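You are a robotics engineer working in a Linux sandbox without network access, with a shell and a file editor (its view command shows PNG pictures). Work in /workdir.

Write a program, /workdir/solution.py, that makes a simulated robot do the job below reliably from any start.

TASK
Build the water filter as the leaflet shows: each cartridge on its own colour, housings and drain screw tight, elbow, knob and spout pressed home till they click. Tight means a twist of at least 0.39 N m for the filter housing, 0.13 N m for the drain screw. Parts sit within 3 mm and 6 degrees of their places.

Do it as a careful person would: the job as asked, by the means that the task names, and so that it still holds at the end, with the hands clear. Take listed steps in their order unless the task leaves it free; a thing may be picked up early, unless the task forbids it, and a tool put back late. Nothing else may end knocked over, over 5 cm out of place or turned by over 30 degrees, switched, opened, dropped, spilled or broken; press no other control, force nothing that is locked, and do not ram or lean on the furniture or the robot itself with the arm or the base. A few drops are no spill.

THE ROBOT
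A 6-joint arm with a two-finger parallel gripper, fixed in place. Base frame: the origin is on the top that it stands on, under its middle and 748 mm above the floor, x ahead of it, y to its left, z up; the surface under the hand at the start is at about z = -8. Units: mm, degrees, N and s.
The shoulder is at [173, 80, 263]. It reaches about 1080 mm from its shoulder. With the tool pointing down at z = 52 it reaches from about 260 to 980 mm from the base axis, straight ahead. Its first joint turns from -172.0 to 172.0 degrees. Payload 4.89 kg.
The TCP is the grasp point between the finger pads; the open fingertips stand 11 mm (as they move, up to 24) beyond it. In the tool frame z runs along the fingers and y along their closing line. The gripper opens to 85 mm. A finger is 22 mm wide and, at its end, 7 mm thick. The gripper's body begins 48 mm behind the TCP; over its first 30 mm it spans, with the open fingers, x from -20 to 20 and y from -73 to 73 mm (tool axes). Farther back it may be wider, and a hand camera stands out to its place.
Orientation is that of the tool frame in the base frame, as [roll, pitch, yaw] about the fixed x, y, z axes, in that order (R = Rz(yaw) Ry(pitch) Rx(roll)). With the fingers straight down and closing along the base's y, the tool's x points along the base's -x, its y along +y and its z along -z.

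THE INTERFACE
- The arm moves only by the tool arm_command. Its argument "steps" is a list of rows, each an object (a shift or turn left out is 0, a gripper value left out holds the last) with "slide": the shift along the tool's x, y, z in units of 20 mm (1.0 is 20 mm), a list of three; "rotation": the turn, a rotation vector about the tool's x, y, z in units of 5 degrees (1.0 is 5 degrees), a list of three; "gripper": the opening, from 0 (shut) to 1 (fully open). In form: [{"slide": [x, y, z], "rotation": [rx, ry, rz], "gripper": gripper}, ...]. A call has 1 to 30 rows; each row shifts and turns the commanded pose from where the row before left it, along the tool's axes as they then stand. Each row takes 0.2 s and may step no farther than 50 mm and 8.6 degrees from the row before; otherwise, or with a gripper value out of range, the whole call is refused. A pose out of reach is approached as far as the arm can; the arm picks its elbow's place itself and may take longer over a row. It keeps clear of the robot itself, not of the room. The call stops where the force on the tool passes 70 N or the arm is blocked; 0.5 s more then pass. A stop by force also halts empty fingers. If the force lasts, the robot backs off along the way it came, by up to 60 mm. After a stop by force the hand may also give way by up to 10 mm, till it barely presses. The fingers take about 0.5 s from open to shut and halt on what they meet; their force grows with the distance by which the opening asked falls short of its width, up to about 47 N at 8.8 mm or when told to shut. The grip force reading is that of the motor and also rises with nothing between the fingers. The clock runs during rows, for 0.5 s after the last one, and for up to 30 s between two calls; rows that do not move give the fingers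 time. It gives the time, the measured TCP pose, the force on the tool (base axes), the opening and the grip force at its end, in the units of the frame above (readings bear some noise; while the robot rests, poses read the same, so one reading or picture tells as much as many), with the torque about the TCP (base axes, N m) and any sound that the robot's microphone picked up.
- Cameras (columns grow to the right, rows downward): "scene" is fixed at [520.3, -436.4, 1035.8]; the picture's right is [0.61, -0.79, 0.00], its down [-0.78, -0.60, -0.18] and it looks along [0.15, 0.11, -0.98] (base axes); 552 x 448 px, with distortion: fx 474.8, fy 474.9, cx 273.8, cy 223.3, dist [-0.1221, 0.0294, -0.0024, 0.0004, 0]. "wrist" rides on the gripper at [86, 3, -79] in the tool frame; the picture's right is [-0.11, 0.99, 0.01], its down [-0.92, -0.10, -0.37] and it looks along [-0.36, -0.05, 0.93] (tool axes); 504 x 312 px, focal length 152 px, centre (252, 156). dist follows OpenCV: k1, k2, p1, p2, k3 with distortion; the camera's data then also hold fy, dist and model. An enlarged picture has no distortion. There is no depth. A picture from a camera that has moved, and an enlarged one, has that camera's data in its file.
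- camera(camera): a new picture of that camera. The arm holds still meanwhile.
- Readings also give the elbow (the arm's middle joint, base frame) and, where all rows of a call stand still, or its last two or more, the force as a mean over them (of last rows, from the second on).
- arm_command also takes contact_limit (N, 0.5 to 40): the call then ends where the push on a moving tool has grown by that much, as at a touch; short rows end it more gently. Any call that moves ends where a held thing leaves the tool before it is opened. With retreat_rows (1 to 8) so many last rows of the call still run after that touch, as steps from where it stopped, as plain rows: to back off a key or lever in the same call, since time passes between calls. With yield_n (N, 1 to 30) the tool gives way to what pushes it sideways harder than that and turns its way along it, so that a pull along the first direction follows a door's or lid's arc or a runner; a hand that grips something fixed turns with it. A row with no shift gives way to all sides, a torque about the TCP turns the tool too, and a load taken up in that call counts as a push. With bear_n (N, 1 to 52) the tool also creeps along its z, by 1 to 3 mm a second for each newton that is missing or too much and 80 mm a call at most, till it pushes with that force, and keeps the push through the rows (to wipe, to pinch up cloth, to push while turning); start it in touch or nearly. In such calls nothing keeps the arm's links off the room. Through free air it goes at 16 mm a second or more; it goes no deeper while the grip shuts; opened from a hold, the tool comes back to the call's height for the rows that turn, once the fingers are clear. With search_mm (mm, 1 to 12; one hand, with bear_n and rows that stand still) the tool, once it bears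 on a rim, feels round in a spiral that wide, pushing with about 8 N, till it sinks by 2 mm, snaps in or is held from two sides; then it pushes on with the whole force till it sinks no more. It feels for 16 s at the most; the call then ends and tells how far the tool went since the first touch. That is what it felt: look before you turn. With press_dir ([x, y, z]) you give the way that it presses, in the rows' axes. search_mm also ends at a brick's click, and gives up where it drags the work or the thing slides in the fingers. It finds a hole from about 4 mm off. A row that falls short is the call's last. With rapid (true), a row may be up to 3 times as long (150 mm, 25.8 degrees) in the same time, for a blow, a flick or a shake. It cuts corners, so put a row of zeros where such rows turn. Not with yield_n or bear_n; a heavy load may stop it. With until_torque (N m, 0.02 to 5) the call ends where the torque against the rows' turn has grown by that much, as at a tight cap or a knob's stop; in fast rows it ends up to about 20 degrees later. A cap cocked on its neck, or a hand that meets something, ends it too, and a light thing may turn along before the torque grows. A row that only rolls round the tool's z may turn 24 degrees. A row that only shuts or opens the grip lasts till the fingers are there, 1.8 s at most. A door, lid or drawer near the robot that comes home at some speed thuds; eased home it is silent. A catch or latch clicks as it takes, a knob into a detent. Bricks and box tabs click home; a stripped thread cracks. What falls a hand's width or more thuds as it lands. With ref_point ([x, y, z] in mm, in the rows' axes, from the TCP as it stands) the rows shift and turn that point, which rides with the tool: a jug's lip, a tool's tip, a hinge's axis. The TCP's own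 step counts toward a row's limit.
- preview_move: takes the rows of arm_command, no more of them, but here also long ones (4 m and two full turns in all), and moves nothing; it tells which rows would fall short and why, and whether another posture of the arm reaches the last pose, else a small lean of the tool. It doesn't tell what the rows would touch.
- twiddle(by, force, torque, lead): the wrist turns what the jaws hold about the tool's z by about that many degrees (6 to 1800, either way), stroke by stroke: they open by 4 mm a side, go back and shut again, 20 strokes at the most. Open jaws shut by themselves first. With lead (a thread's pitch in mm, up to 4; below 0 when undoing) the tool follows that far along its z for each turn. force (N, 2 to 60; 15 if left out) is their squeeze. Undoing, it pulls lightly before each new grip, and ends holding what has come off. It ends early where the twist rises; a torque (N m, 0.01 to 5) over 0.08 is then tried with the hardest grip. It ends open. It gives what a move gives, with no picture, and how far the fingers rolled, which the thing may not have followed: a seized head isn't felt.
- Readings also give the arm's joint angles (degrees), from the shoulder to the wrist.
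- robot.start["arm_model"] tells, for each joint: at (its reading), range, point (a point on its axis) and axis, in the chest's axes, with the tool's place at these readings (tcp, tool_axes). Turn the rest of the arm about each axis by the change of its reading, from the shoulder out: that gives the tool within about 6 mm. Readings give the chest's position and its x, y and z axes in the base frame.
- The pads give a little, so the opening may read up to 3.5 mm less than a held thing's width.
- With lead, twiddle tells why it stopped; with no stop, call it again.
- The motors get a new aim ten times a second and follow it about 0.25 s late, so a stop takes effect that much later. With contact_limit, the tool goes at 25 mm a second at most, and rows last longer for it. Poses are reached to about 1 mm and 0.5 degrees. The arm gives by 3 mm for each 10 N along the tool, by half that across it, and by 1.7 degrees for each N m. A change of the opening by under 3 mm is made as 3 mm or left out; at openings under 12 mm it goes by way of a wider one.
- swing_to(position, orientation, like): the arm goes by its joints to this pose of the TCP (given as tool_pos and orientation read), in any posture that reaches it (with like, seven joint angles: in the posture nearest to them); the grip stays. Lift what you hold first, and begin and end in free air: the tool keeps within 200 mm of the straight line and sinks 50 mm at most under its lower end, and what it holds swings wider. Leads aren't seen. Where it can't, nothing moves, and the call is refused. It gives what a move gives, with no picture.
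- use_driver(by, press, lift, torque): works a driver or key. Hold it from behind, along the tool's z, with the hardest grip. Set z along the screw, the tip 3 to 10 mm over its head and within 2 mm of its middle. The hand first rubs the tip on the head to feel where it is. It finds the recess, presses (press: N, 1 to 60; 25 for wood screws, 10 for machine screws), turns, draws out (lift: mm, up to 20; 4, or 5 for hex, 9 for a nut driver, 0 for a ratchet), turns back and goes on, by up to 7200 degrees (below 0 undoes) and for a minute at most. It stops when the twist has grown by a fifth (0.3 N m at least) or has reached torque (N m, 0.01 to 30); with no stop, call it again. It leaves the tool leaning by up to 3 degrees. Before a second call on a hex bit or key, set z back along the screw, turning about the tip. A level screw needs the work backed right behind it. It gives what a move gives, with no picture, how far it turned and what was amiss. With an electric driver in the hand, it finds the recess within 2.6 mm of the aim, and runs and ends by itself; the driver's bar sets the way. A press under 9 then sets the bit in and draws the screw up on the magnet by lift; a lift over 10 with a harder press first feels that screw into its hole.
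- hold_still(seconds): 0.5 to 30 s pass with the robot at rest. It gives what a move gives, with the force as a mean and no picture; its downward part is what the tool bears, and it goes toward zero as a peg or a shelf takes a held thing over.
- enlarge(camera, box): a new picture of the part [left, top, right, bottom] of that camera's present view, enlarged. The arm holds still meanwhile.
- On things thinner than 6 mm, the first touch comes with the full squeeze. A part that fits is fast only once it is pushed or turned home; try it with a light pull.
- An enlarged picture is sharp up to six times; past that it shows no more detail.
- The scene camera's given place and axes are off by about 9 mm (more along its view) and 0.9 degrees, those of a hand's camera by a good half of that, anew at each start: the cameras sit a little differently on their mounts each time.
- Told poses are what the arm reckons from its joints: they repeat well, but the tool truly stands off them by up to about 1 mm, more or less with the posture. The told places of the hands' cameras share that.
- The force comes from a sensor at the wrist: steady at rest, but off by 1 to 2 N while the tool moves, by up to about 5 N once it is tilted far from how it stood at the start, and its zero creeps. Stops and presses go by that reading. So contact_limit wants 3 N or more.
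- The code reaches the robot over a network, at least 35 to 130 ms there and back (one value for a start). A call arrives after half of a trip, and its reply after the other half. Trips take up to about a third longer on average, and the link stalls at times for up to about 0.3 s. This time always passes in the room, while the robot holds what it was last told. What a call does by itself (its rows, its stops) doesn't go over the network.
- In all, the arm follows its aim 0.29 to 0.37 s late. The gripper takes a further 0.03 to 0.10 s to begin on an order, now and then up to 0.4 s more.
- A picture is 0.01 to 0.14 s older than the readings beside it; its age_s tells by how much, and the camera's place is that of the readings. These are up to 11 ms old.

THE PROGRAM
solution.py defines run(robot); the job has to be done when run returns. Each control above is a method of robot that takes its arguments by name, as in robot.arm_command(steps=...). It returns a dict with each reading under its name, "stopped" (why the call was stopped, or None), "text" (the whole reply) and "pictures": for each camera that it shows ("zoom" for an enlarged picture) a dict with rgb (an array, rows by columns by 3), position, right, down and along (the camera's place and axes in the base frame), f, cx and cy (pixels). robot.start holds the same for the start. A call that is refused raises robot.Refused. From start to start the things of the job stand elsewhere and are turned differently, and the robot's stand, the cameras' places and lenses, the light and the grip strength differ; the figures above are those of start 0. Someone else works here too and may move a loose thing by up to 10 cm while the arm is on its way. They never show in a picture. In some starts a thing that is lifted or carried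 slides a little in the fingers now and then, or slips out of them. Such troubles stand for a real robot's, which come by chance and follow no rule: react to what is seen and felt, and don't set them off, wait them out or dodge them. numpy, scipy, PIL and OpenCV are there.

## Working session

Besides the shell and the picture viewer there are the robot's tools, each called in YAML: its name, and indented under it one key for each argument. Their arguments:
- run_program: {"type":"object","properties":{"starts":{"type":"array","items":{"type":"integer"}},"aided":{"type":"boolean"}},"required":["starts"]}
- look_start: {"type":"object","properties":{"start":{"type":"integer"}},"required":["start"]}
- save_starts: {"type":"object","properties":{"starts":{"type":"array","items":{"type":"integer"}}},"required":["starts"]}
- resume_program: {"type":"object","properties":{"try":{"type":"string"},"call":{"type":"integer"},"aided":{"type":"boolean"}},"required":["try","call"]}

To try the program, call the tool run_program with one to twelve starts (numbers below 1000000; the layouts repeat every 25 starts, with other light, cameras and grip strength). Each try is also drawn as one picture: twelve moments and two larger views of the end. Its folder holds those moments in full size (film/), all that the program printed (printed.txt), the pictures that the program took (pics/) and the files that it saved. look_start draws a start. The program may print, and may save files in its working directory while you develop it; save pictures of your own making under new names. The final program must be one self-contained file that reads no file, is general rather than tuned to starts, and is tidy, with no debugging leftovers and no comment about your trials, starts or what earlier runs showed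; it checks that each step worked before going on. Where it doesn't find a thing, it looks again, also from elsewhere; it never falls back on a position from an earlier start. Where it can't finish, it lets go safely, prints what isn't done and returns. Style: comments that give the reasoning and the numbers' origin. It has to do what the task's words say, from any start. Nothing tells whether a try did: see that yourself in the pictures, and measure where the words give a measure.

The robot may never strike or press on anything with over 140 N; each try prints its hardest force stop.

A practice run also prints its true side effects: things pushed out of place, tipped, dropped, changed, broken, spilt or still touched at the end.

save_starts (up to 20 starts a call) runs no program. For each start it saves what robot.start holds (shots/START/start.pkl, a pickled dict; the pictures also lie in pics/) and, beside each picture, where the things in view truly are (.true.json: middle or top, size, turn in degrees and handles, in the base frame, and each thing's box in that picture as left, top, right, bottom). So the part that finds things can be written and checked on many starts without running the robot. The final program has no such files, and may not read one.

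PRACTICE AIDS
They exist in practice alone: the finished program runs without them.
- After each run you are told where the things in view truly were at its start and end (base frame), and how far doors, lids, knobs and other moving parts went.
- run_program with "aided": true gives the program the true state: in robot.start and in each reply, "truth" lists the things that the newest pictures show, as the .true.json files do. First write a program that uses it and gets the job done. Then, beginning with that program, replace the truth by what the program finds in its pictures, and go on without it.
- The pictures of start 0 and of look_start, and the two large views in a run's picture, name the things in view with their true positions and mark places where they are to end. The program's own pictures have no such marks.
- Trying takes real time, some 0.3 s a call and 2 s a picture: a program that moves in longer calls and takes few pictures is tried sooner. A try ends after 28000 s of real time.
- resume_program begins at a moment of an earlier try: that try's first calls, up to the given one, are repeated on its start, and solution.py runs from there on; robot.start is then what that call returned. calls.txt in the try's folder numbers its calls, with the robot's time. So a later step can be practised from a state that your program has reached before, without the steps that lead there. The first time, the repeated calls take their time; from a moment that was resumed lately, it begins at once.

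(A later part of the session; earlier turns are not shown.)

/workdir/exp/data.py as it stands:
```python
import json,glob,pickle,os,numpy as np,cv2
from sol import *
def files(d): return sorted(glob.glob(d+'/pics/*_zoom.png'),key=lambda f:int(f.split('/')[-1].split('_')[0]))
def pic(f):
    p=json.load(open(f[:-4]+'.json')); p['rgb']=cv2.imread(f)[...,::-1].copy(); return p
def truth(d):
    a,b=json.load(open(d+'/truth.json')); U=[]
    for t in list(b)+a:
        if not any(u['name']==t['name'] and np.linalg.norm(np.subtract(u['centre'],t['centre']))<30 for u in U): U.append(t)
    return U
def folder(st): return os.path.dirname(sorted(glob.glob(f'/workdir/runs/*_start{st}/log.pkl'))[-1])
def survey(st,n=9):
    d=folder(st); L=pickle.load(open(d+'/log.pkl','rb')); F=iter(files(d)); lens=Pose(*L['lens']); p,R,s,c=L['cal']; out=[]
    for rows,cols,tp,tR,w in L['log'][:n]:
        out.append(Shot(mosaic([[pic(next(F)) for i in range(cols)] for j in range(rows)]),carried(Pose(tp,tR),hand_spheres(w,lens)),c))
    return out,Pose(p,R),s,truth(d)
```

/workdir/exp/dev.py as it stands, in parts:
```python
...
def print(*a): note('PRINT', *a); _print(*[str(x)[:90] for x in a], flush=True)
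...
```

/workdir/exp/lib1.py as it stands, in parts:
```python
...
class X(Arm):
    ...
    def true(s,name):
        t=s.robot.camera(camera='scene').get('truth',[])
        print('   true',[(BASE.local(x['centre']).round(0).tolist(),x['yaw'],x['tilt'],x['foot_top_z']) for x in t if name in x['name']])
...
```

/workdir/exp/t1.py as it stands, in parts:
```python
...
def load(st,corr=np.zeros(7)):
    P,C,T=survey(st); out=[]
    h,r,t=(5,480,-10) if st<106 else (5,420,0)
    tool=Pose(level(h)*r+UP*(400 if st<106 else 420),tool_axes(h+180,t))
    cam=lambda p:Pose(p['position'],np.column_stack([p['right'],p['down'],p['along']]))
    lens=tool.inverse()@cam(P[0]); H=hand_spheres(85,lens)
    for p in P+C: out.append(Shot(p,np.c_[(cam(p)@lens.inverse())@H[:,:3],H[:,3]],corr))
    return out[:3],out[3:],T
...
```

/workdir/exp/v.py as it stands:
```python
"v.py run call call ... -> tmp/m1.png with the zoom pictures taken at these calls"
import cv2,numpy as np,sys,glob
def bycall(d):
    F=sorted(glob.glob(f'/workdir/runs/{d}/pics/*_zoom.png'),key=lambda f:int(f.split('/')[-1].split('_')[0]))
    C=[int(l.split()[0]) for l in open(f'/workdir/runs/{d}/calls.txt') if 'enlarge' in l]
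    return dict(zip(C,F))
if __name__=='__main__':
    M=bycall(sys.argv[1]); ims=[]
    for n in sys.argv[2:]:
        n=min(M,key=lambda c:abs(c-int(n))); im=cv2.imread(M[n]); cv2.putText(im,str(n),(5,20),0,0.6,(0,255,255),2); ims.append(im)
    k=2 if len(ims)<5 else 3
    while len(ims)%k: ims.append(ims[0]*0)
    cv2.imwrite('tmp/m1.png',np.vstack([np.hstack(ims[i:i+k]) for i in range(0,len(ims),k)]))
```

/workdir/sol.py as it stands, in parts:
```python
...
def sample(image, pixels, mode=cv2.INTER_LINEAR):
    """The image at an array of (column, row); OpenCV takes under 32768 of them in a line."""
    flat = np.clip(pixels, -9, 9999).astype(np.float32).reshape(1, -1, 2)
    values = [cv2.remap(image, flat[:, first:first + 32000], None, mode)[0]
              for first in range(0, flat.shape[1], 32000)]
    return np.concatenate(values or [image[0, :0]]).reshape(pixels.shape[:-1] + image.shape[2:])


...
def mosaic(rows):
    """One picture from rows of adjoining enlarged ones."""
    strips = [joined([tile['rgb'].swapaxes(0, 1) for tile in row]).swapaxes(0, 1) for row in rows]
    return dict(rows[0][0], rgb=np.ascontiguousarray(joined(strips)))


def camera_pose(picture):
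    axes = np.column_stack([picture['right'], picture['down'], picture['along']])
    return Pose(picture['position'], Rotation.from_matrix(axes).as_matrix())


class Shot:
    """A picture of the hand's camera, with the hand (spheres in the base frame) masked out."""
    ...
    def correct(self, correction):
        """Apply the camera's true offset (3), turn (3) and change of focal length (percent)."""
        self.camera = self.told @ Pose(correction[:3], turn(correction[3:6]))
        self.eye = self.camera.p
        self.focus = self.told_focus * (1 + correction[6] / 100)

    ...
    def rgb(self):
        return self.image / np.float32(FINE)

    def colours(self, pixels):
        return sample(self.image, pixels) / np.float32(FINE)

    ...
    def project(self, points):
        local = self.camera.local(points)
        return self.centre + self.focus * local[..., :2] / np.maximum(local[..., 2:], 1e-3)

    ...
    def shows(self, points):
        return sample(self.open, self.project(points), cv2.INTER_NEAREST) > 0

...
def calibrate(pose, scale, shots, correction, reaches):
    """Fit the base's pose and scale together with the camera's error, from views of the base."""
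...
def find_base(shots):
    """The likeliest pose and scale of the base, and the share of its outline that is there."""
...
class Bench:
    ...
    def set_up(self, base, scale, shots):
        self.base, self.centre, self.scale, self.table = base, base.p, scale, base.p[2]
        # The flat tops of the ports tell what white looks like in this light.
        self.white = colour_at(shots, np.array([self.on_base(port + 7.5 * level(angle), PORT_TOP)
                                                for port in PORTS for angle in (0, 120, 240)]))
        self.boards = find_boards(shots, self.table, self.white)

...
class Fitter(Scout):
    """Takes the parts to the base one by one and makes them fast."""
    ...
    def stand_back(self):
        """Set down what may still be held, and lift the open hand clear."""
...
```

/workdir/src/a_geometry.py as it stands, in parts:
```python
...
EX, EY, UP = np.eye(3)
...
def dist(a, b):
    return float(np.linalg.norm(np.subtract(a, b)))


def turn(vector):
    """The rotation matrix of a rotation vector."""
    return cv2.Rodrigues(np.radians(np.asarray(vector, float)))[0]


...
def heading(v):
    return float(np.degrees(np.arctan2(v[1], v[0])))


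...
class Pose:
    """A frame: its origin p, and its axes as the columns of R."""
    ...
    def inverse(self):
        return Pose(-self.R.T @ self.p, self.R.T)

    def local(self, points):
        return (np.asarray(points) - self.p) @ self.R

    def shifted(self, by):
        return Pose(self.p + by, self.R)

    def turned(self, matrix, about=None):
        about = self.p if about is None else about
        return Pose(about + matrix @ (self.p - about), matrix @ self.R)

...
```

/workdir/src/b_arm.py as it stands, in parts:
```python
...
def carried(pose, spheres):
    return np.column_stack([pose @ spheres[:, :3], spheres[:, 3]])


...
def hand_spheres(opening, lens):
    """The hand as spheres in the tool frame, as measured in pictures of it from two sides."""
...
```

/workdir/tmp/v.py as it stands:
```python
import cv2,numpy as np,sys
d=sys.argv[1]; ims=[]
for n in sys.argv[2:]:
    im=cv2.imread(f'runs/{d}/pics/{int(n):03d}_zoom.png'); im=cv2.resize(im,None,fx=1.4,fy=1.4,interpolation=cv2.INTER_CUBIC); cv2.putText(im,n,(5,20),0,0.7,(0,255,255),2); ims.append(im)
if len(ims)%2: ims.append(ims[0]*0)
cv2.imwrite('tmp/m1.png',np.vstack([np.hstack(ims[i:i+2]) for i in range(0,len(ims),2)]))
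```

View /workdir/runs/020_start203/film.png

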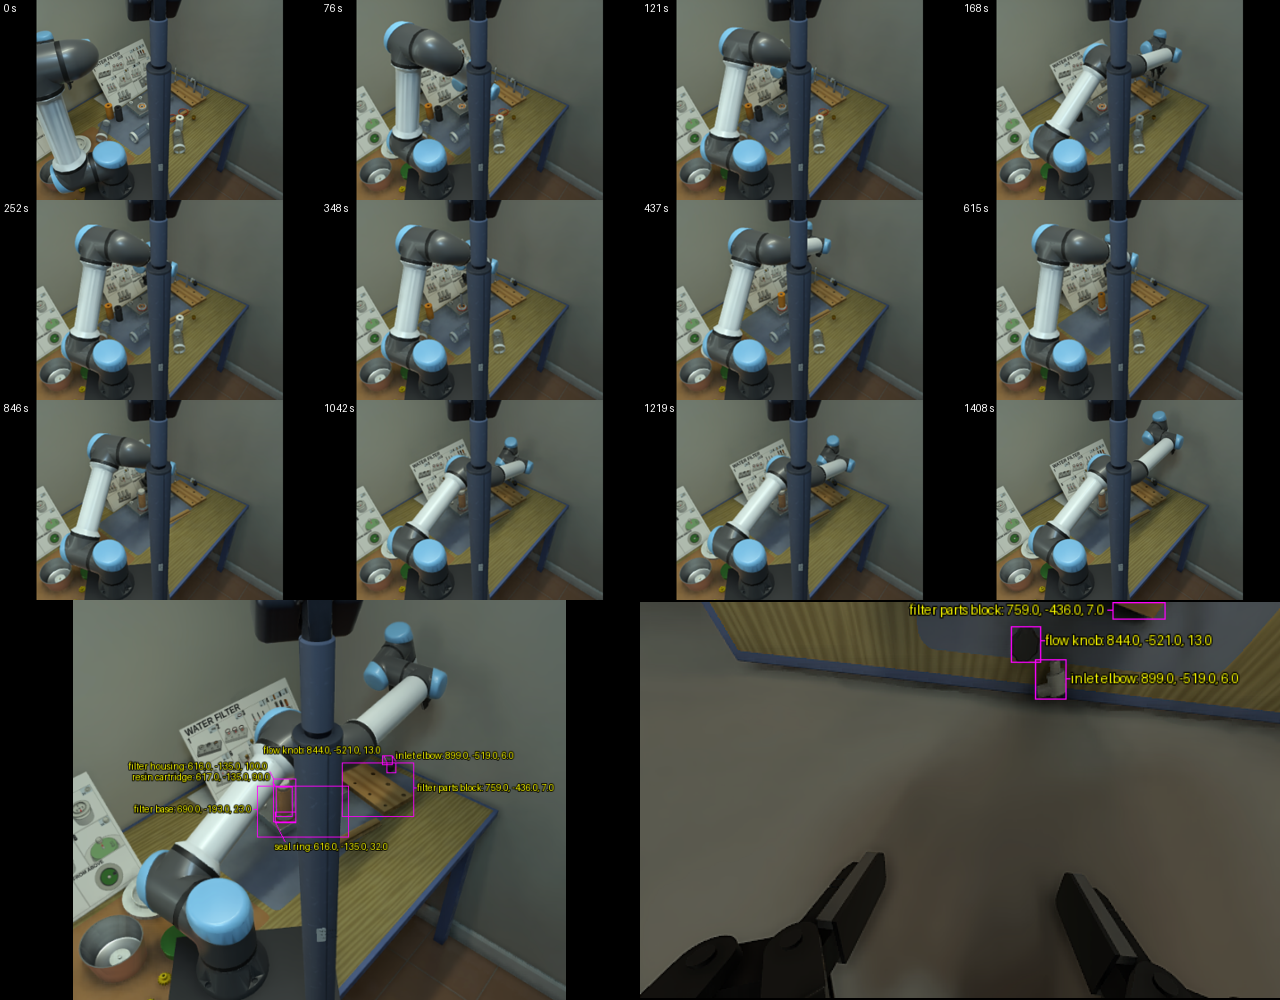

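```bash
cd /workdir; export OMP_NUM_THREADS=1 OPENBLAS_NUM_THREADS=1
rm runs/020*/log.pkl; ls runs/*/log.pkl | tr '\n' ' '; cat exp/t2.py | head -30; python3 - <<'E'
import json,glob
for s in (3,):
    for f in glob.glob(f'/workdir/shots/{s}/pics/*.true.json'):
        print(f,[t['name'] for t in json.load(open(f))])
E
```

```text
runs/016_start200/log.pkl runs/016_start201/log.pkl runs/016_start202/log.pkl runs/016_start203/log.pkl runs/017_start206/log.pkl runs/017_start207/log.pkl runs/018_start0/log.pkl runs/018_start201/log.pkl import sys,time; sys.path+=['.','exp']
from data import *
import warnings; warnings.simplefilter('ignore')
NAME={'seal ring':'ring','core tube':'tube','white cartridge':'sediment','black cartridge':'carbon','orange cartridge':'resin','housing':'housing','drain screw':'screw','knob':'knob','elbow':'elbow','spout':'spout'}
STARTS=sorted({int(f.split('start')[1].split('/')[0]) for f in glob.glob('runs/*/log.pkl')})
def one(st):
    P,B,s,T=survey(st,5); t=time.time()
    b=Bench(); b.set_up(B,s,P); b.log=[]; b.take_stock(P)
    line='%d %.0fs boards '%(st,time.time()-t)+' '.join('%.2f/%.2f'%(x.merit,x.half[0]*2/389) for x in b.boards)+' rack '+' '.join('%.2f'%m for m in b.rack_merit[:1])
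    for kind,F in b.log:
        sh=Shape(kind.rods,s); TT=[x['centre'] for x in T if NAME[kind.name] in x['name']]; n=dict(KIT)[kind]
        line+=' |'+NAME[kind.name][:4]+' '+' '.join('%d%s'%(100*f[0],'?' if len(TT)<n and i<n and min([dist(f[1]@sh.middle,c) for c in TT]+[99])>9 else '' if min([dist(f[1]@sh.middle,c) for c in TT]+[99])<9 else 'X' if i<n else 'x') for i,f in enumerate(F[:n+1]))+' MISS'*(len(F)<n)
    b.log=[]; pickle.dump(b,open('tmp/bench%d.pkl'%st,'wb'))
    return line
if __name__=='__main__':
    from multiprocessing import Pool
    cv2.setNumThreads(1)
    for l in Pool(2).imap(one,[int(a) for a in sys.argv[1:]] or STARTS): print(l,flush=True)Traceback (most recent call last):
  File "<stdin>", line 4, in <module>
TypeError: string indices must be integers, not 'str'
```

```bash
cd /workdir; export OMP_NUM_THREADS=1 OPENBLAS_NUM_THREADS=1; ls runs | tr '\n' ' '; cat >> exp/data.py <<'E'
def panoramas(d,n=5):
    "the first n panoramas of a run without log.pkl, calibrated; -> shots, base, scale"
    import types
    st=int(d.split('start')[-1]); f=Fitter(types.SimpleNamespace(start=pickle.load(open('/workdir/shots/%d/start.pkl'%(st%25),'rb')))); lens=f.camera.lens
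    F=iter(files(d)); out=[]
    for k in range(n):
        m=mosaic([[pic(next(F)) for i in range(3)] for j in range(3)])
        out.append(Shot(m,carried(camera_pose(m)@lens.inverse(),hand_spheres(85.,lens)+(0,0,0,2)),np.zeros(7)))
    c='/workdir/tmp/cal_%s.pkl'%os.path.basename(d)
    if not os.path.exists(c):
        b,s,_=find_base(out[:1]); b,s,cor=calibrate(b,s,out,np.zeros(7),(18,6,2)); pickle.dump((b.p,b.R,s,cor),open(c,'wb'))
    p,R,s,cor=pickle.load(open(c,'rb'))
    for x in out: x.correct(cor)
    return out,Pose(p,R),s
E
cat > exp/w1.py <<'E'
import sys; sys.path+=['.','exp']
from data import *
ims=[]
for d in sys.argv[1:]:
    S,B,s=panoramas('runs/'+d); b=Bench(); b.set_up(B,s,S)
    board=min(b.boards,key=lambda x:dist(x.middle,B.p)); fr=Pose(B.p,turn(UP*heading(board.pose.x)))
    X,Y=np.meshgrid(np.arange(-200,750,2.3),np.arange(450,-500,-2.3)); P=fr@np.dstack([X,Y,0*X])
    im=np.zeros(X.shape+(3,)); 
    for sh in [S[0],S[2],S[4],S[3]]:
        m=sh.shows(P); im[m]=sh.colours(sh.project(P))[m]
    im=np.clip(im[...,::-1]*1.3,0,255).astype('u1').copy(); cv2.putText(im,d[-3:]+' %.0f s%.2f'%(heading(fr.x),s),(5,15),0,.5,(0,255,255),1); ims.append(im)
while len(ims)%3: ims.append(0*ims[0])
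cv2.imwrite('tmp/m1.png',np.vstack([np.hstack(ims[i:i+3]) for i in range(0,len(ims),3)]))
E
python3 exp/w1.py 020_start20{2,3,4,5,6,7,8,9} 018_start0
```

```text
003_start0 004_start0 005_start0 006_start0 007_start0 008_start0 009_start0 010_start0 011_start0 012_start0 013_start100 013_start101 013_start102 013_start103 013_start104 013_start105 014_start106 014_start107 014_start108 014_start109 014_start110 014_start111 014_start112 014_start113 014_start114 014_start115 014_start117 014_start122 015_start0 016_start200 016_start201 016_start202 016_start203 017_start204 017_start205 017_start206 017_start207 017_start208 017_start209 017_start210 017_start211 017_start214 017_start215 017_start217 017_start222 018_start0 018_start201 019_start0 020_start202 020_start203 020_start204 020_start205 020_start206 020_start207 020_start208 020_start209 
```

View /workdir/tmp/m1.png

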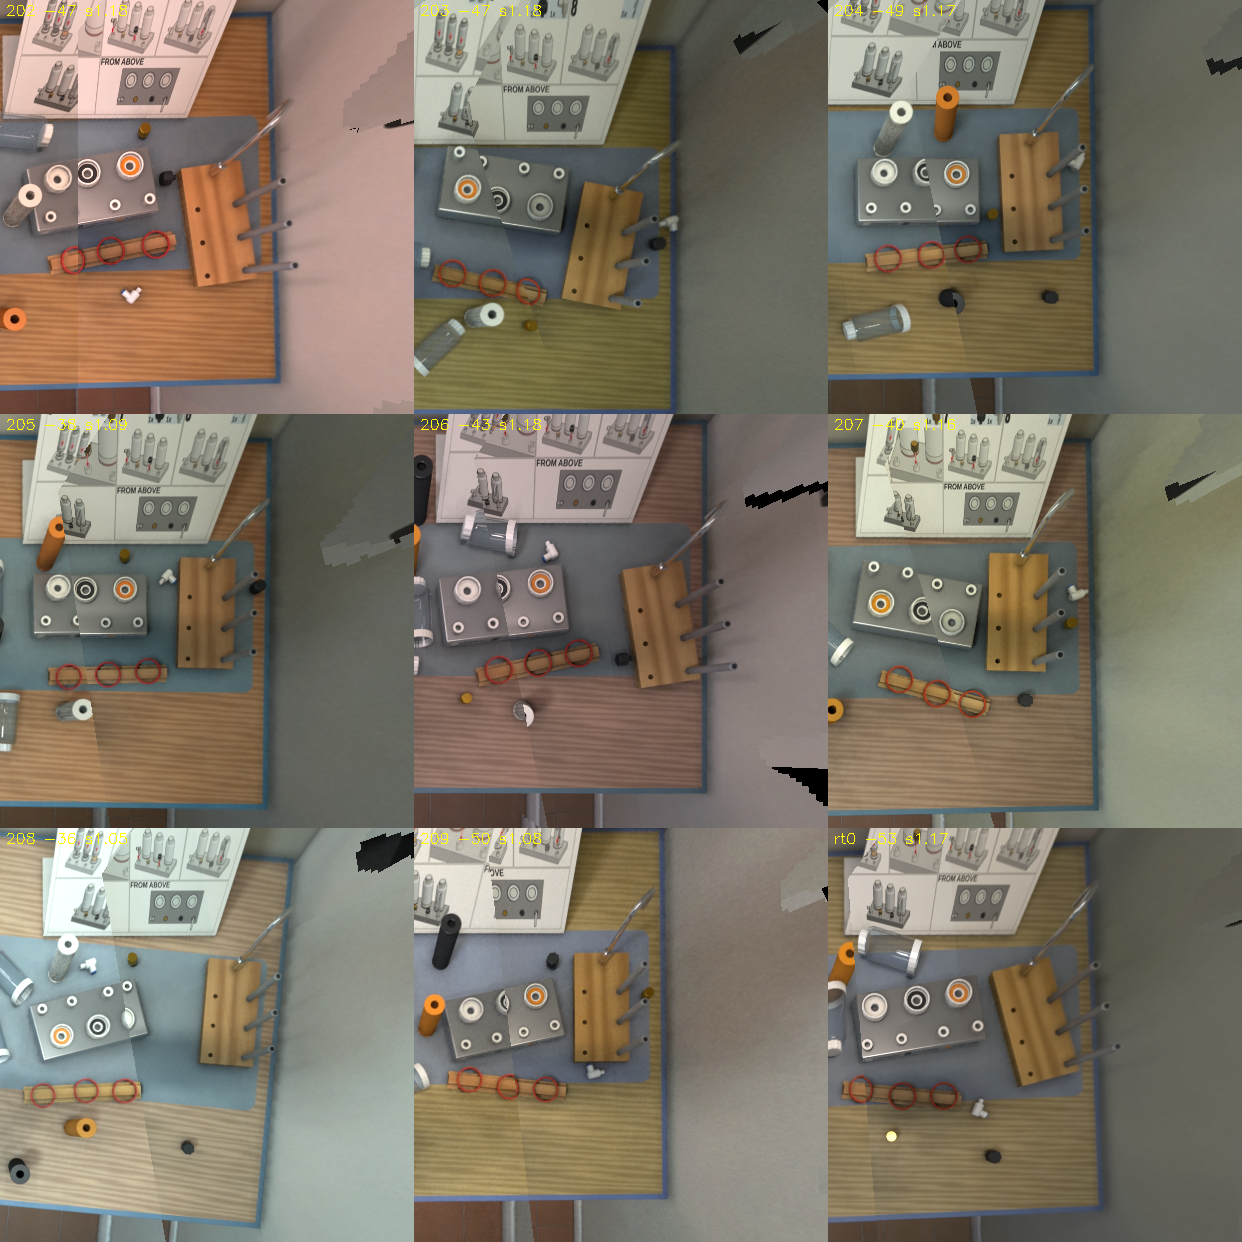

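```bash
cd /workdir; export OMP_NUM_THREADS=1 OPENBLAS_NUM_THREADS=1; cat > exp/w2.py <<'E'
import sys; sys.path+=['.','exp']
from data import *
def find_edge(shots, frame, near, far):
    "wood -> blue band step"
    best=[]
    xs=np.arange(near,far,2.); ys=np.arange(-400,400,8.)
    maps=[np.log((s.rgb[...,2]+8)/(s.rgb[...,0]+8)) for s in shots]
    for yaw in np.arange(-10,10.1,0.5):
        fr=frame.turned(turn(UP*yaw)); X,Y=np.meshgrid(xs,ys); P=fr@np.dstack([X,Y,0*X]); tot=0;cnt=20
        for s,m in zip(shots,maps):
            v=sample(m,s.project(P)); seen=s.shows(P); seen=seen[:,3:]&seen[:,:-3]
            tot=tot+(seen*np.clip((v[:,3:]-v[:,:-3])/0.5,-1,1)).sum(0); cnt=cnt+seen.sum(0)
        sc=tot/cnt
        for k in np.flatnonzero((sc==ndimage.maximum_filter(sc,9))): best.append((sc[k],yaw,xs[k]+3))
    best.sort(reverse=True); b=best[0]
    return b,[x for x in best if abs(x[2]-b[2])>18][0]
ims=[]
if __name__=='__main__':
  for d in sys.argv[1:]:
    S,B,s=panoramas('runs/'+d); b=Bench(); b.set_up(B,s,S)
    board=min(b.boards,key=lambda x:dist(x.middle,B.p)); fr=Pose(B.p,turn(UP*heading(board.pose.x)))
    e,e2=find_edge(S,fr,200,800); fr=fr.turned(turn(UP*e[1])); bk,bk2=find_edge(S,fr.turned(turn(UP*90)),150,700)
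    print(d,np.round(e,2),np.round(e2,2),'back',np.round(bk,2),np.round(bk2,2),'board top y %.0f'%fr.local(board.pose@(board.half*(0,-1,1)))[1],'robot',fr.local(np.zeros(3)).round()-(e[2],bk[2],0))
    fr=fr.shifted(e[2]*fr.x)
    X,Y=np.meshgrid(np.arange(-100,200,1.),np.arange(-500,-1500,-5.)); P=fr@np.dstack([X,Y,0*X]); P[...,2]=-748
    sh=S[4]; im=np.clip(sh.colours(sh.project(P))[...,::-1]*1.5,0,255).astype('u1').copy()
    for x in range(0,300,50): im[-8:,x]=(0,255,255)
    ims.append(im)
  while len(ims)%3: ims.append(0*ims[0])
  cv2.imwrite('tmp/m1.png',np.vstack([np.hstack(ims[i:i+3]) for i in range(0,len(ims),3)]))
E
python3 exp/w2.py 020_start20{2,3,4,5,6,7,8,9} 018_start0
```

```text
020_start202 [  0.82   1.   421.  ] [ 1.60e-01 -2.50e+00  4.41e+02] back [2.80e-01 1.00e+00 4.01e+02] [ 1.60e-01 -3.50e+00  3.81e+02] board top y 326 robot [-1149.  -652.     6.]
020_start203 [  0.72   0.   389.  ] [ 1.30e-01 -1.00e+01  3.25e+02] back [2.60e-01 0.00e+00 3.37e+02] [ 1.20e-01 -4.00e+00  3.15e+02] board top y 278 robot [-998. -707.   -4.]
020_start204 [  0.83   1.   403.  ] [1.20e-01 5.00e+00 3.83e+02] back [  0.44  -0.5  209.  ] [ 2.10e-01 -5.00e-01  4.23e+02] board top y 365 robot [-1035.  -485.     8.]
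020_start205 [  0.8  -1.  407. ] [ 1.40e-01 -1.00e+00  3.45e+02] back [3.30e-01 0.00e+00 3.89e+02] [ 1.60e-01 -4.00e+00  3.69e+02] board top y 303 robot [-1024.  -679.     2.]
020_start206 [  0.75   0.   461.  ] [1.30e-01 5.00e+00 4.33e+02] back [3.20e-01 0.00e+00 4.25e+02] [ 9.00e-02 -4.50e+00  4.03e+02] board top y 359 robot [-1072.  -737.    12.]
020_start207 [  0.75   1.   399.  ] [ 1.70e-01 -5.00e-01  3.11e+02] back [3.70e-01 5.00e-01 3.77e+02] [  0.28  -1.   165.  ] board top y 307 robot [-999. -709.    9.]
020_start208 [  0.72  -5.5  427.  ] [1.10e-01 0.00e+00 3.99e+02] back [3.60e-01 0.00e+00 4.11e+02] [1.80e-01 5.50e+00 2.01e+02] board top y 350 robot [-976. -718.    2.]
020_start209 [  0.88   0.5  367.  ] [ 1.20e-01 -1.00e+00  2.97e+02] back [1.90e-01 0.00e+00 4.39e+02] [1.30e-01 0.00e+00 1.57e+02] board top y 365 robot [-992. -742.   11.]
018_start0 [  0.76   2.   405.  ] [1.00e-01 6.50e+00 3.81e+02] back [3.20e-01 5.00e-01 3.95e+02] [  0.25  -1.5  203.  ] board top y 340 robot [-1140.  -734.     3.]
```

View /workdir/tmp/m1.png

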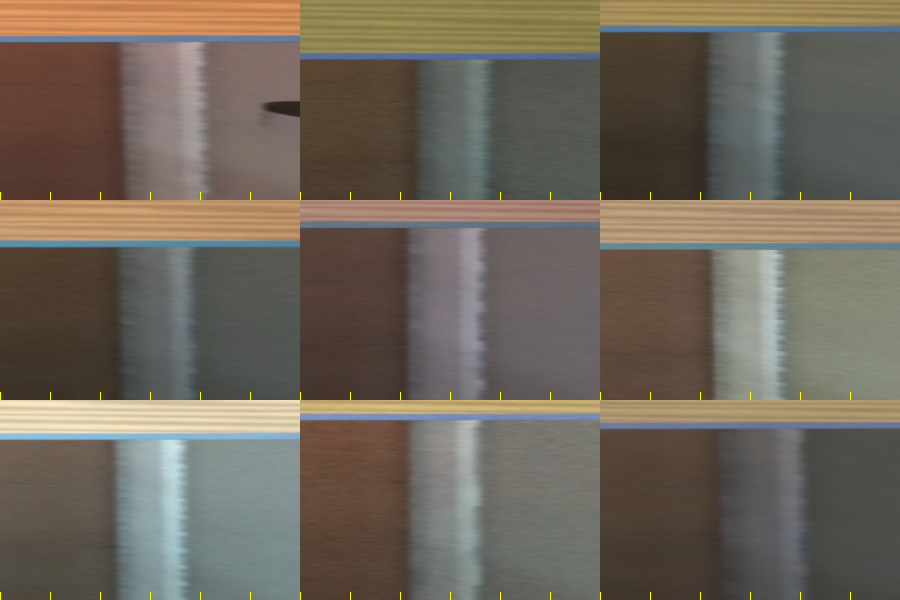

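```bash
cd /workdir
F=runs/020_start205/printed.txt; grep -n "screw" $F | cut -c1-150 | head -14; n=$(grep -n "PART 12" $F | cut -d: -f1); sed -n "$n,\$p" $F | grep -v "  over \|guide\|turned\|twist" | cut -c1-165 | uniq | head -24
```

```text
245:736 #446 PART 12 drain screw -38.0
247:744 #448   match drain screw 1 0.84 [ 0.2 -0.4  0. ] 0.0 TRUE[0.3 0.5 0.1] tilt 0
249:drain screw: the jaws missed it
251:764 #460   match drain screw 2 0.11 [-11.4  -0.6   0.6] 1.5 TRUE[-39.3  28.1  -1.4] tilt 90
252:777 #468   match drain screw 2 0.67 [-0.2 -0.2  0.1] 1.3 TRUE[-0.3  1.3  0.2] tilt 90
254:drain screw: no way to grip it
255:784 #473   match drain screw 2 0.75 [-0.2  0.1  0.1] 1.2 TRUE[-0.1  1.2  0.1] tilt 90
257:drain screw: no way to grip it
258:790 #478   match drain screw 2 0.69 [ 0.  -0.2 -0.1] 1.0 TRUE[-0.1  1.3  0.1] tilt 90
260:drain screw: no way to grip it
261:796 #483   match drain screw 2 0.74 [ 0.   0.  -0.3] 0.7 TRUE[-0.1  1.3  0.4] tilt 90
263:drain screw: no way to grip it
264:803 #488   match drain screw 2 0.69 [0.3 0.2 0.1] 1.8 TRUE[-0.4  1.1  0.3] tilt 90
266:drain screw: no way to grip it
736 #446 PART 12 drain screw -38.0
736 #446   plan az 182 tilt 20 -> az 75 tilt 20 cost 3 5 [ 600.2 -177.2   35.7]
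744 #448   match drain screw 1 0.84 [ 0.2 -0.4  0. ] 0.0 TRUE[0.3 0.5 0.1] tilt 0
753 #452   gripped 0.0 21.6 [ 0.4  0.1 -0.6] 74.5
drain screw: the jaws missed it
764 #460   rival 0.02 0.11 [-14.2  -0.    0.9]
764 #460   match drain screw 2 0.11 [-11.4  -0.6   0.6] 1.5 TRUE[-39.3  28.1  -1.4] tilt 90
777 #468   match drain screw 2 0.67 [-0.2 -0.2  0.1] 1.3 TRUE[-0.3  1.3  0.2] tilt 90
777 #468   sits [ 68.8 146.3 -39. ] lean 90.8 yaw 0.0
drain screw: no way to grip it
784 #473   match drain screw 2 0.75 [-0.2  0.1  0.1] 1.2 TRUE[-0.1  1.2  0.1] tilt 90
784 #473   sits [ 68.6 146.3 -38.9] lean 89.6 yaw 0.0
drain screw: no way to grip it
790 #478   match drain screw 2 0.69 [ 0.  -0.2 -0.1] 1.0 TRUE[-0.1  1.3  0.1] tilt 90
790 #478   sits [ 68.7 146.2 -39. ] lean 90.6 yaw 0.0
drain screw: no way to grip it
796 #483   match drain screw 2 0.74 [ 0.   0.  -0.3] 0.7 TRUE[-0.1  1.3  0.4] tilt 90
796 #483   sits [ 68.7 146.2 -39.2] lean 89.9 yaw 0.0
drain screw: no way to grip it
803 #488   match drain screw 2 0.69 [0.3 0.2 0.1] 1.8 TRUE[-0.4  1.1  0.3] tilt 90
803 #488   sits [ 68.9 146.6 -39.2] lean 91.1 yaw 0.0
drain screw: no way to grip it
809 #493   match drain screw 2 0.71 [-0.2 -0.2 -0. ] 1.2 TRUE[-0.2  1.3  0.4] tilt 90
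809 #493   sits [ 68.8 146.3 -39.2] lean 90.9 yaw 0.0
```

```bash
cd /workdir; F=runs/020_start208/printed.txt; grep -n "HEARD\|^[a-z ]*: " $F | cut -c1-110 | head -24; n=$(grep -n "PART 15" $F | cut -d: -f1); sed -n "$n,\$p" $F | grep -v "  over \|guide\|turned\|twist" | cut -c1-165 | uniq | head -16; echo; cut -c1-150 runs/020_start207/printed.txt | head -24
```

```text
217:housing: it won't go into its seat
366:elbow: it doesn't come up
390:1397 #799     HEARD snap
405:1434 #821     HEARD snap
424:spout: it has slipped out of the jaws
433:spout: it is nowhere to be seen
437:spout: no way to grip it
445:spout: it is nowhere to be seen
449:spout: it is nowhere to be seen
453:spout: it is nowhere to be seen
458:spout: it is nowhere to be seen
463:spout: it is nowhere to be seen
469:spout: it is nowhere to be seen
473:spout: it is nowhere to be seen
478:spout: it is nowhere to be seen
483:spout: it is nowhere to be seen
1462 #838 PART 15 spout 100.0
1462 #838   plan az 185 tilt -10 -> az 248 tilt -14 cost 3 9 [527.5 -60.   29.6]
1468 #840   match spout 1 0.68 [-0.1 -0.1  0. ] 0.1 
1475 #844   gripped 9.0 8.9 [ 0.6 -1.2 -0.4] 76.6
1475 #846   match spout 1 0.68 [0.5 0.  0. ] 0.7 
1478 #848     STOP stopped in row 4: the held thing left the tool; the commanded pose is now the measured one
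spout: it has slipped out of the jaws
1486 #855   match spout 2 0.13 [ 1.5 -2.1 -1.8] 3.0 
1510 #863   rival 0.18 0.28 [12.7 -1.3 -3. ]
1510 #863   match spout 2 0.28 [ 9.8 -0.8 -3.1] 0.1 
1516 #867   match spout 2 0.44 [-0.6  1.4 -1. ] 2.9 
1522 #871   match spout 2 0.35 [ 1.2  1.9 -1.4] 1.7 
1578 #916   match spout 2 0.31 [ 1.4 -0.5 -0. ] 1.2 
1585 #920   match spout 2 0.34 [ 1.2 -0.6 -0.1] 3.2 
1591 #924   match spout 2 0.40 [ 1.9  2.8 -2.6] 3.9 
spout: it is nowhere to be seen

39 #64 PART 0 seal ring -76.0
39 #64   plan az 120 tilt 0 -> az 150 tilt 0 cost 3 8 [ 710.4 -204.7   43.3]
76 #66   match seal ring 1 0.96 [0.1 0.8 0.4] 0.2 TRUE[-0.2  0.3 -0.4] tilt 0
84 #70   gripped 6.0 6.0 [ 0.  -0.1  0.8] 76.7
84 #71   match seal ring 1 0.92 [-0.9  0.7  0.1] 0.4 TRUE[ 0.7 -0.3 -0.6] tilt 0
90 #74   in hand 0.87 0.84 aside 0.3 [ 0.3 -0.3 -0.3] [ 0.1  0.3 -0.2] TRUE[0.  0.  0.4] tilt 1 TRUE[0.4 0.2 0.2] tilt 1
90 #75   base 0.80 [-0.4  0.2 -0. ] 0.00 [ 674.2 -119.4   -6.6]
90 #76   guide 0.67 [-0.3  0.4  0. ]
94 #79   over [-0.1 -0.   1.5]
95 #80   down [ 0.2  0.  -1.7] [ 0.3 -0.5  1.3] stopped in row 3: the force on the tool 
99 #83   match seal ring 1 0.92 [ 0.1 -0.7  1. ] 2.8 TRUE[ 0.2 -0.2 -0.9] tilt 0
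99 #83   sits [ -0.7   0.2 -18. ] lean 2.8 yaw 0.0
99 #83   sits [ -0.7   0.2 -18. ] lean 2.8 yaw 0.0
99 #83   proud 1.0
99 #83 PART 1 seal ring 0.0
seal ring: no way to grip it
110 #88   match seal ring 2 0.98 [0.2 0.3 0.2] 0.2 TRUE[-0.2  0.2 -0.3] tilt 0
110 #88   sits [ 13.1 140.2 -37.6] lean 0.3 yaw 0.0
seal ring: no way to grip it
122 #93   match seal ring 2 0.97 [0.1 0.2 0.4] 0.6 TRUE[-0.3  0.1 -0.7] tilt 0
122 #93   sits [ 13.2 140.  -37.2] lean 0.3 yaw 0.0
seal ring: no way to grip it
133 #98   match seal ring 2 0.97 [ 0.1 -0.  -0.2] 0.3 TRUE[-0.4  0.1 -0.5] tilt 0
133 #98   sits [ 13.1 139.9 -37.4] lean 0.5 yaw 0.0
```

```bash
cd /workdir; grep -B4 -A12 "jaws missed" runs/020_start209/printed.txt | grep -v "rival" | cut -c1-140; echo; grep -B3 -A8 "jaws missed" runs/020_start202/printed.txt | cut -c1-140; echo;  grep -B4 -A7 "elbow: it doesn" runs/020_start208/printed.txt | cut -c1-140; grep -h "^[a-z ]*: " runs/020_start20[69]/printed.txt | sort | uniq -c; python3 exp/v.py 020_start205 448 458 460 467 468 473
```

```text
1556 #852 PART 11 housing -76.0
1556 #852   plan az 166 tilt -10 -> az 120 tilt -10 cost 8 43 [ 393.2 -379.9   19.1]
1565 #854   match housing 1 0.47 [-0.   0.3 -0. ] 0.2 TRUE[-101.1   24.6   -0.9] tilt 90
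1573 #858   gripped 0.0 54.4 [-0.1 -0.3  0.6] 32.0
housing: the jaws missed it
1585 #868   match housing 2 0.46 [ 0.3  0.6 -1. ] 0.5 TRUE[-101.5   24.     0.1] tilt 90
1585 #868   sits [-154.7  130.5  -72.9] lean 90.0 yaw 0.0
1585 #868   plan az 166 tilt -40 -> az 120 tilt -40 cost 12 47 [ 393.2 -379.9   19.1]
1591 #870   match housing 1 0.44 [ 0.3 -0.4  0.2] 0.1 TRUE[-101.8   24.4   -0.1] tilt 90
housing: it is not where it was
1598 #877   match housing 2 0.40 [ 0.4 -0.7  1.1] 0.6 TRUE[-101.9   24.7   -1. ] tilt 90
1610 #887   match housing 2 0.55 [-0.1  0.6 -0.1] 0.4 TRUE[ 0.4 -0.2 -0.9] tilt 90
1610 #887   sits [-237.9   67.   -71.9] lean 89.8 yaw 0.0
1610 #887   plan az 166 tilt -40 -> az 240 tilt 50 cost 18 22 [ 593.5 -156.4   31.6]
1615 #889   match housing 1 0.51 [-1.4  0.3  0.3] 0.1 TRUE[ 1.8 -0.4 -1.1] tilt 90
1624 #893   gripped 54.4 54.4 [0.2 0.6 1.1] 40.9
1624 #894   match housing 1 0.57 [ 0.8 -1.1 -0.1] 1.2 TRUE[1.  0.7 0. ] tilt 90

90 #78   plan az 135 tilt 0 -> az 150 tilt 0 cost 5 10 [ 704.7 -321.7   44.4]
98 #80   match seal ring 1 0.97 [-0.1  0.2  0.3] 0.1 TRUE[ 0.8 -0.1 -0.6] tilt 0
106 #84   gripped 0.0 6.1 [ 0.2 -0.4  0.4] 43.9
seal ring: the jaws missed it
118 #92   rival 0.24 0.43 [-1.3 11.3  1.6]
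118 #92   match seal ring 2 0.43 [-0.4 14.3 -1.1] 4.5 TRUE[ 2.2  2.5 -0.5] tilt 26
131 #102   match seal ring 2 0.65 [-0.4 -0.8 -0.2] 11.4 TRUE[ 0.8  0.7 -0.6] tilt 26
131 #102   sits [ -74.  -156.5  -38.4] lean 11.4 yaw 0.0
131 #102   plan az 165 tilt 0 -> az 135 tilt -4 cost 3 7 [ 704.7 -321.7   44.4]
143 #104   match seal ring 1 0.50 [0.9 0.5 0. ] 0.5 TRUE[-0.1  0.2 -0.7] tilt 26
151 #108   gripped 6.7 6.1 [ 0.3 -0.6  0.8] 59.3
151 #109   match seal ring 1 0.53 [-0.3  0.5  0.1] 4.6 TRUE[-0.8 -0.4  1.3] tilt 24
--
775 #477   plan az 123 tilt 0 -> az 135 tilt 1 cost 1 5 [ 735.4 -399.2   37.9]
782 #479   match housing 1 0.56 [-1.1  1.4 -0. ] 0.4 TRUE[ 1.4 -1.9 -8.8] tilt 0
788 #483   gripped 0.0 39.2 [ 2.9  3.5 16.7] 44.8
housing: the jaws missed it
799 #491   match housing 2 0.46 [ 1.1 -0.8 -1.5] 0.4 TRUE[ 1.3 -1.1 -7.3] tilt 0
799 #491   sits [-244.8 -205.   -37.6] lean 0.8 yaw 0.0
799 #491   plan az 148 tilt 0 -> az 135 tilt 1 cost 2 5 [ 735.4 -399.2   37.9]
806 #493   match housing 1 0.57 [-0.8 -0.3  0. ] 0.4 TRUE[ 2.2 -0.8 -7.4] tilt 0
812 #497   gripped 39.2 39.2 [-0.6 -0.2  0.7] 60.5
812 #498   match housing 1 0.57 [ 0.2  0.8 -0.2] 0.1 TRUE[ 2.  -1.6 -7.2] tilt 0
815 #500     STOP stopped in row 5: the held thing left the tool; the commanded pose is now the measured one
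housing: it has slipped out of the jaws

1320 #749   plan az 194 tilt 20 -> az 248 tilt 20 cost 3 9 [ 721.2 -138.3   29.6]
1324 #751   match elbow 1 0.86 [-0.1  0.1 -0. ] 0.0 TRUE[-0.2 -1.6 -0.6] tilt 0
1332 #755   gripped 30.4 29.8 [-0.7 -3.7  0.6] 76.4
1332 #756   match elbow 1 0.86 [-0.4  0.6  0. ] 0.0 TRUE[ 0.2 -1.2  0.4] tilt 1
elbow: it doesn't come up
1339 #762   match elbow 1 0.80 [-0.8 -0.4 -1.6] 0.5 TRUE[-0.  -1.9  0.3] tilt 0
1339 #762   sits [-2.7 -5.1 -1.6] lean 0.5 yaw -63.2
1339 #763   base 0.58 [ 0.  -0.3 -0. ] 0.18 [ 608.7 -137.5   -1.3]
1344 #767   match elbow 2 0.82 [ 0.1 -0.7 -0.1] 0.6 TRUE[ 0.2 -1.4 -1.1] tilt 0
1344 #767   sits [-2.8 -5.6 -0.1] lean 0.6 yaw -64.1
1344 #767   plan az 4 tilt -10 -> az 68 tilt -11 cost 4 10 [ 721.2 -138.3   29.6]
1353 #770   match elbow 1 0.84 [ 0.3  0.6 -0.1] 0.1 TRUE[-0.1 -2.1 -1. ] tilt 0
      6 housing: it doesn't come up
      1 housing: it is not where it was
      4 housing: it won't go into its seat
      1 housing: the jaws missed it
```

View /workdir/tmp/m1.png

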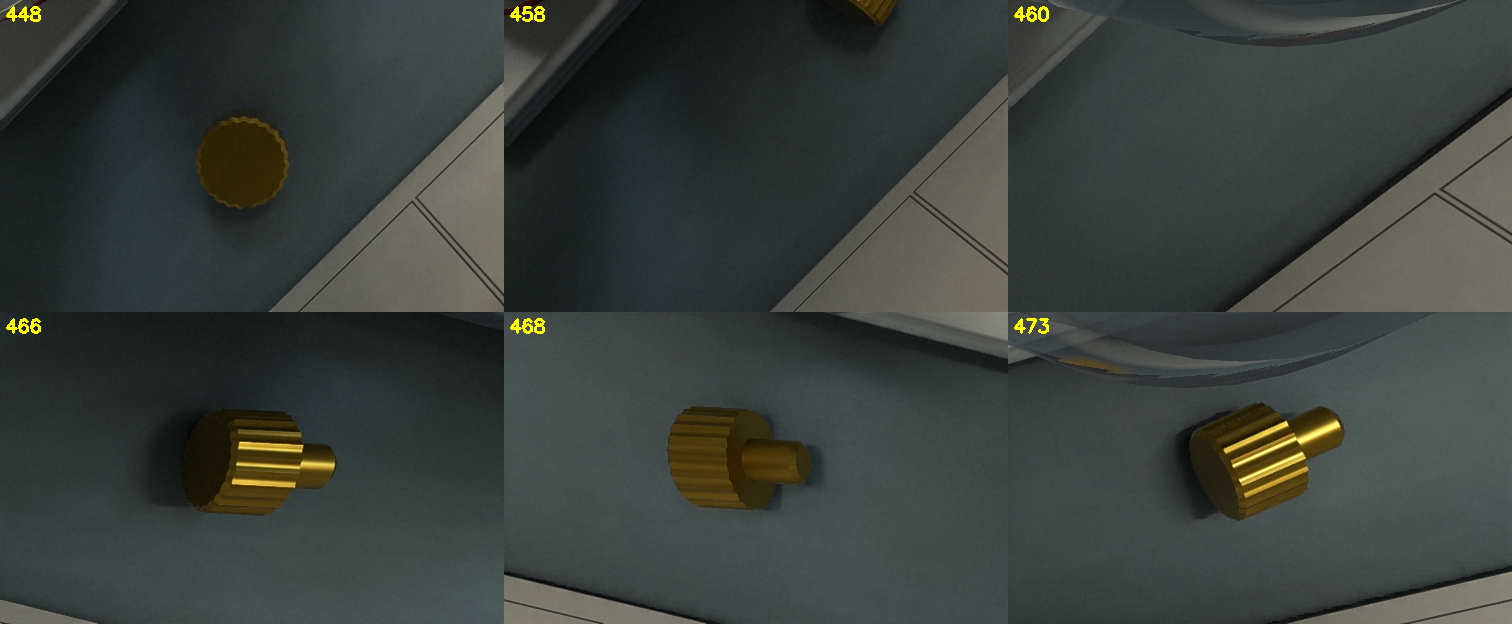

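```bash
cd /workdir; python3 exp/v.py 020_start208 846 857 859 861 863 865 867 922 924; grep "spout" runs/020_start208/printed.txt | sed -n '14,20p' | cut -c1-120
```

```text
spout: no way to grip it
1655 #974   match spout 2 0.28 [ 0.4  0.6 -1.3] 1.9 
1675 #983   match spout 2 0.20 [-0.4  0.8 -1.9] 3.9 
1680 #987   match spout 2 0.32 [-0.9 -2.5  2.7] 1.3 
1686 #992   match spout 2 0.22 [-0.1 -0.6 -0.6] 3.1 
1740 #1037   match spout 2 0.21 [ 1.8  0.  -2.4] 0.8 
1748 #1041   match spout 2 0.28 [ 1.6 -1.2 -2.4] 2.3 
```

View /workdir/tmp/m1.png

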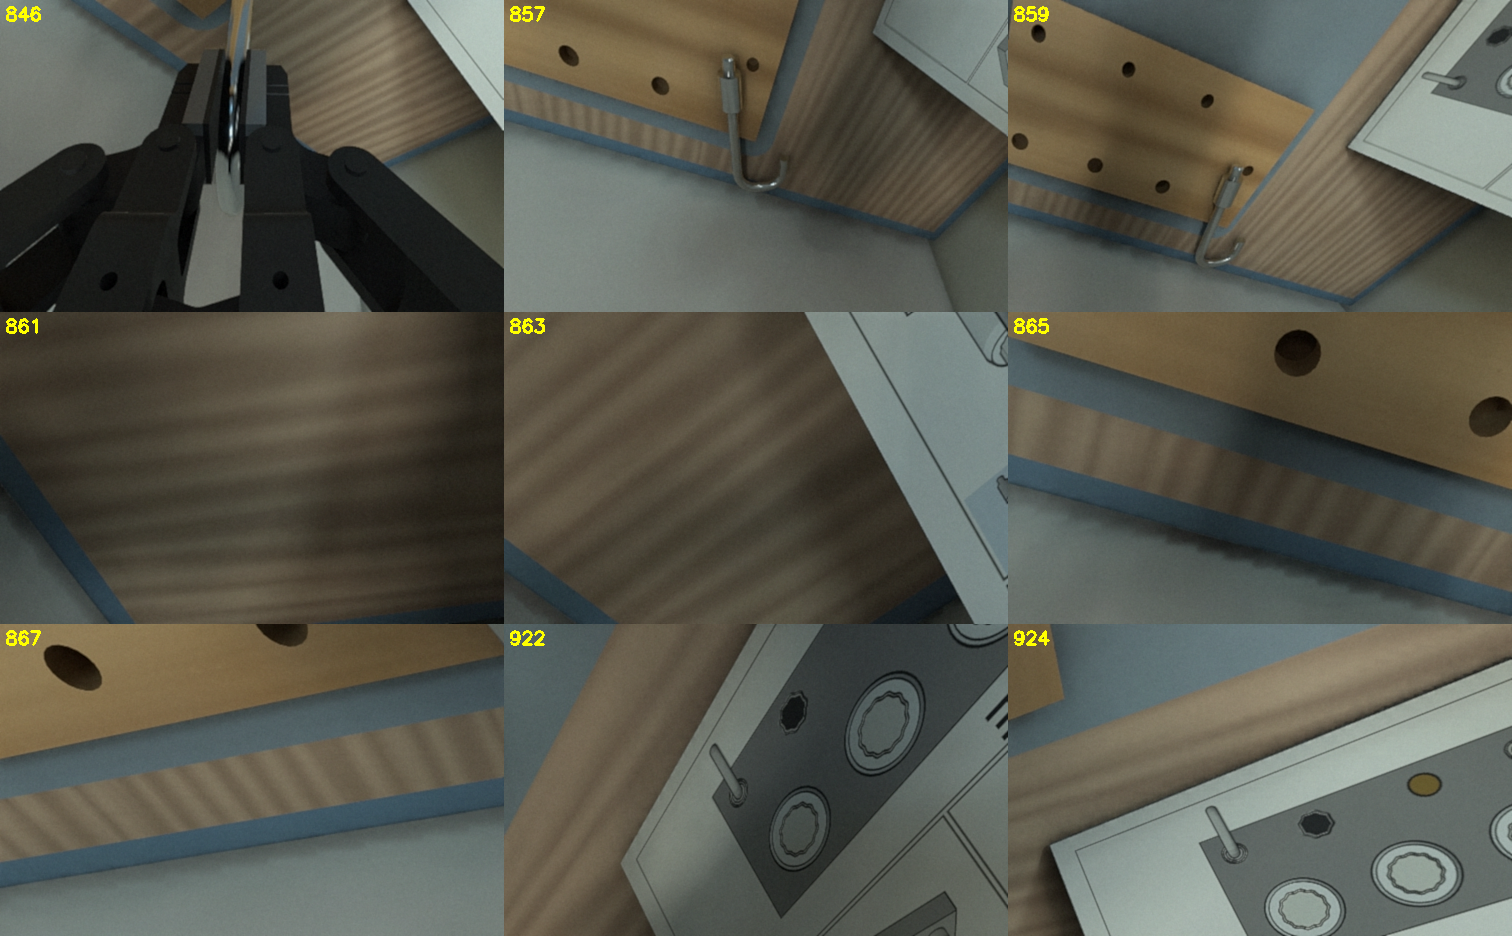

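```bash
cd /workdir; export OMP_NUM_THREADS=1 OPENBLAS_NUM_THREADS=1
cp -r src tmp/src_020; ls runs/013_start100 runs/017_start204; for d in runs/013* runs/014* runs/017*; do echo -n "$(basename $d):$(ls $d/pics/*zoom.png | wc -l):$(ls $d | grep -c truth.json) "; done; df -h . | tail -1
```

```text
runs/013_start100:
calls.txt
film
film.png
pics
printed.txt
shots.pkl
solution.py
truth.json

runs/017_start204:
pics
printed.txt
solution.py
013_start100:30:1 013_start101:30:1 013_start102:30:1 013_start103:30:1 013_start104:30:1 013_start105:30:1 014_start106:30:1 014_start107:30:1 014_start108:30:1 014_start109:30:1 014_start110:30:1 014_start111:30:1 014_start112:30:1 014_start113:30:1 014_start114:30:1 014_start115:30:1 014_start117:30:1 014_start122:30:1 017_start204:45:0 017_start205:45:0 017_start206:55:1 017_start207:55:1 017_start208:45:0 017_start209:45:0 017_start210:45:0 017_start211:45:0 017_start214:45:0 017_start215:45:0 017_start217:45:0 017_start222:45:0 /dev/vda        252G  2.8G   79G   4% /
```

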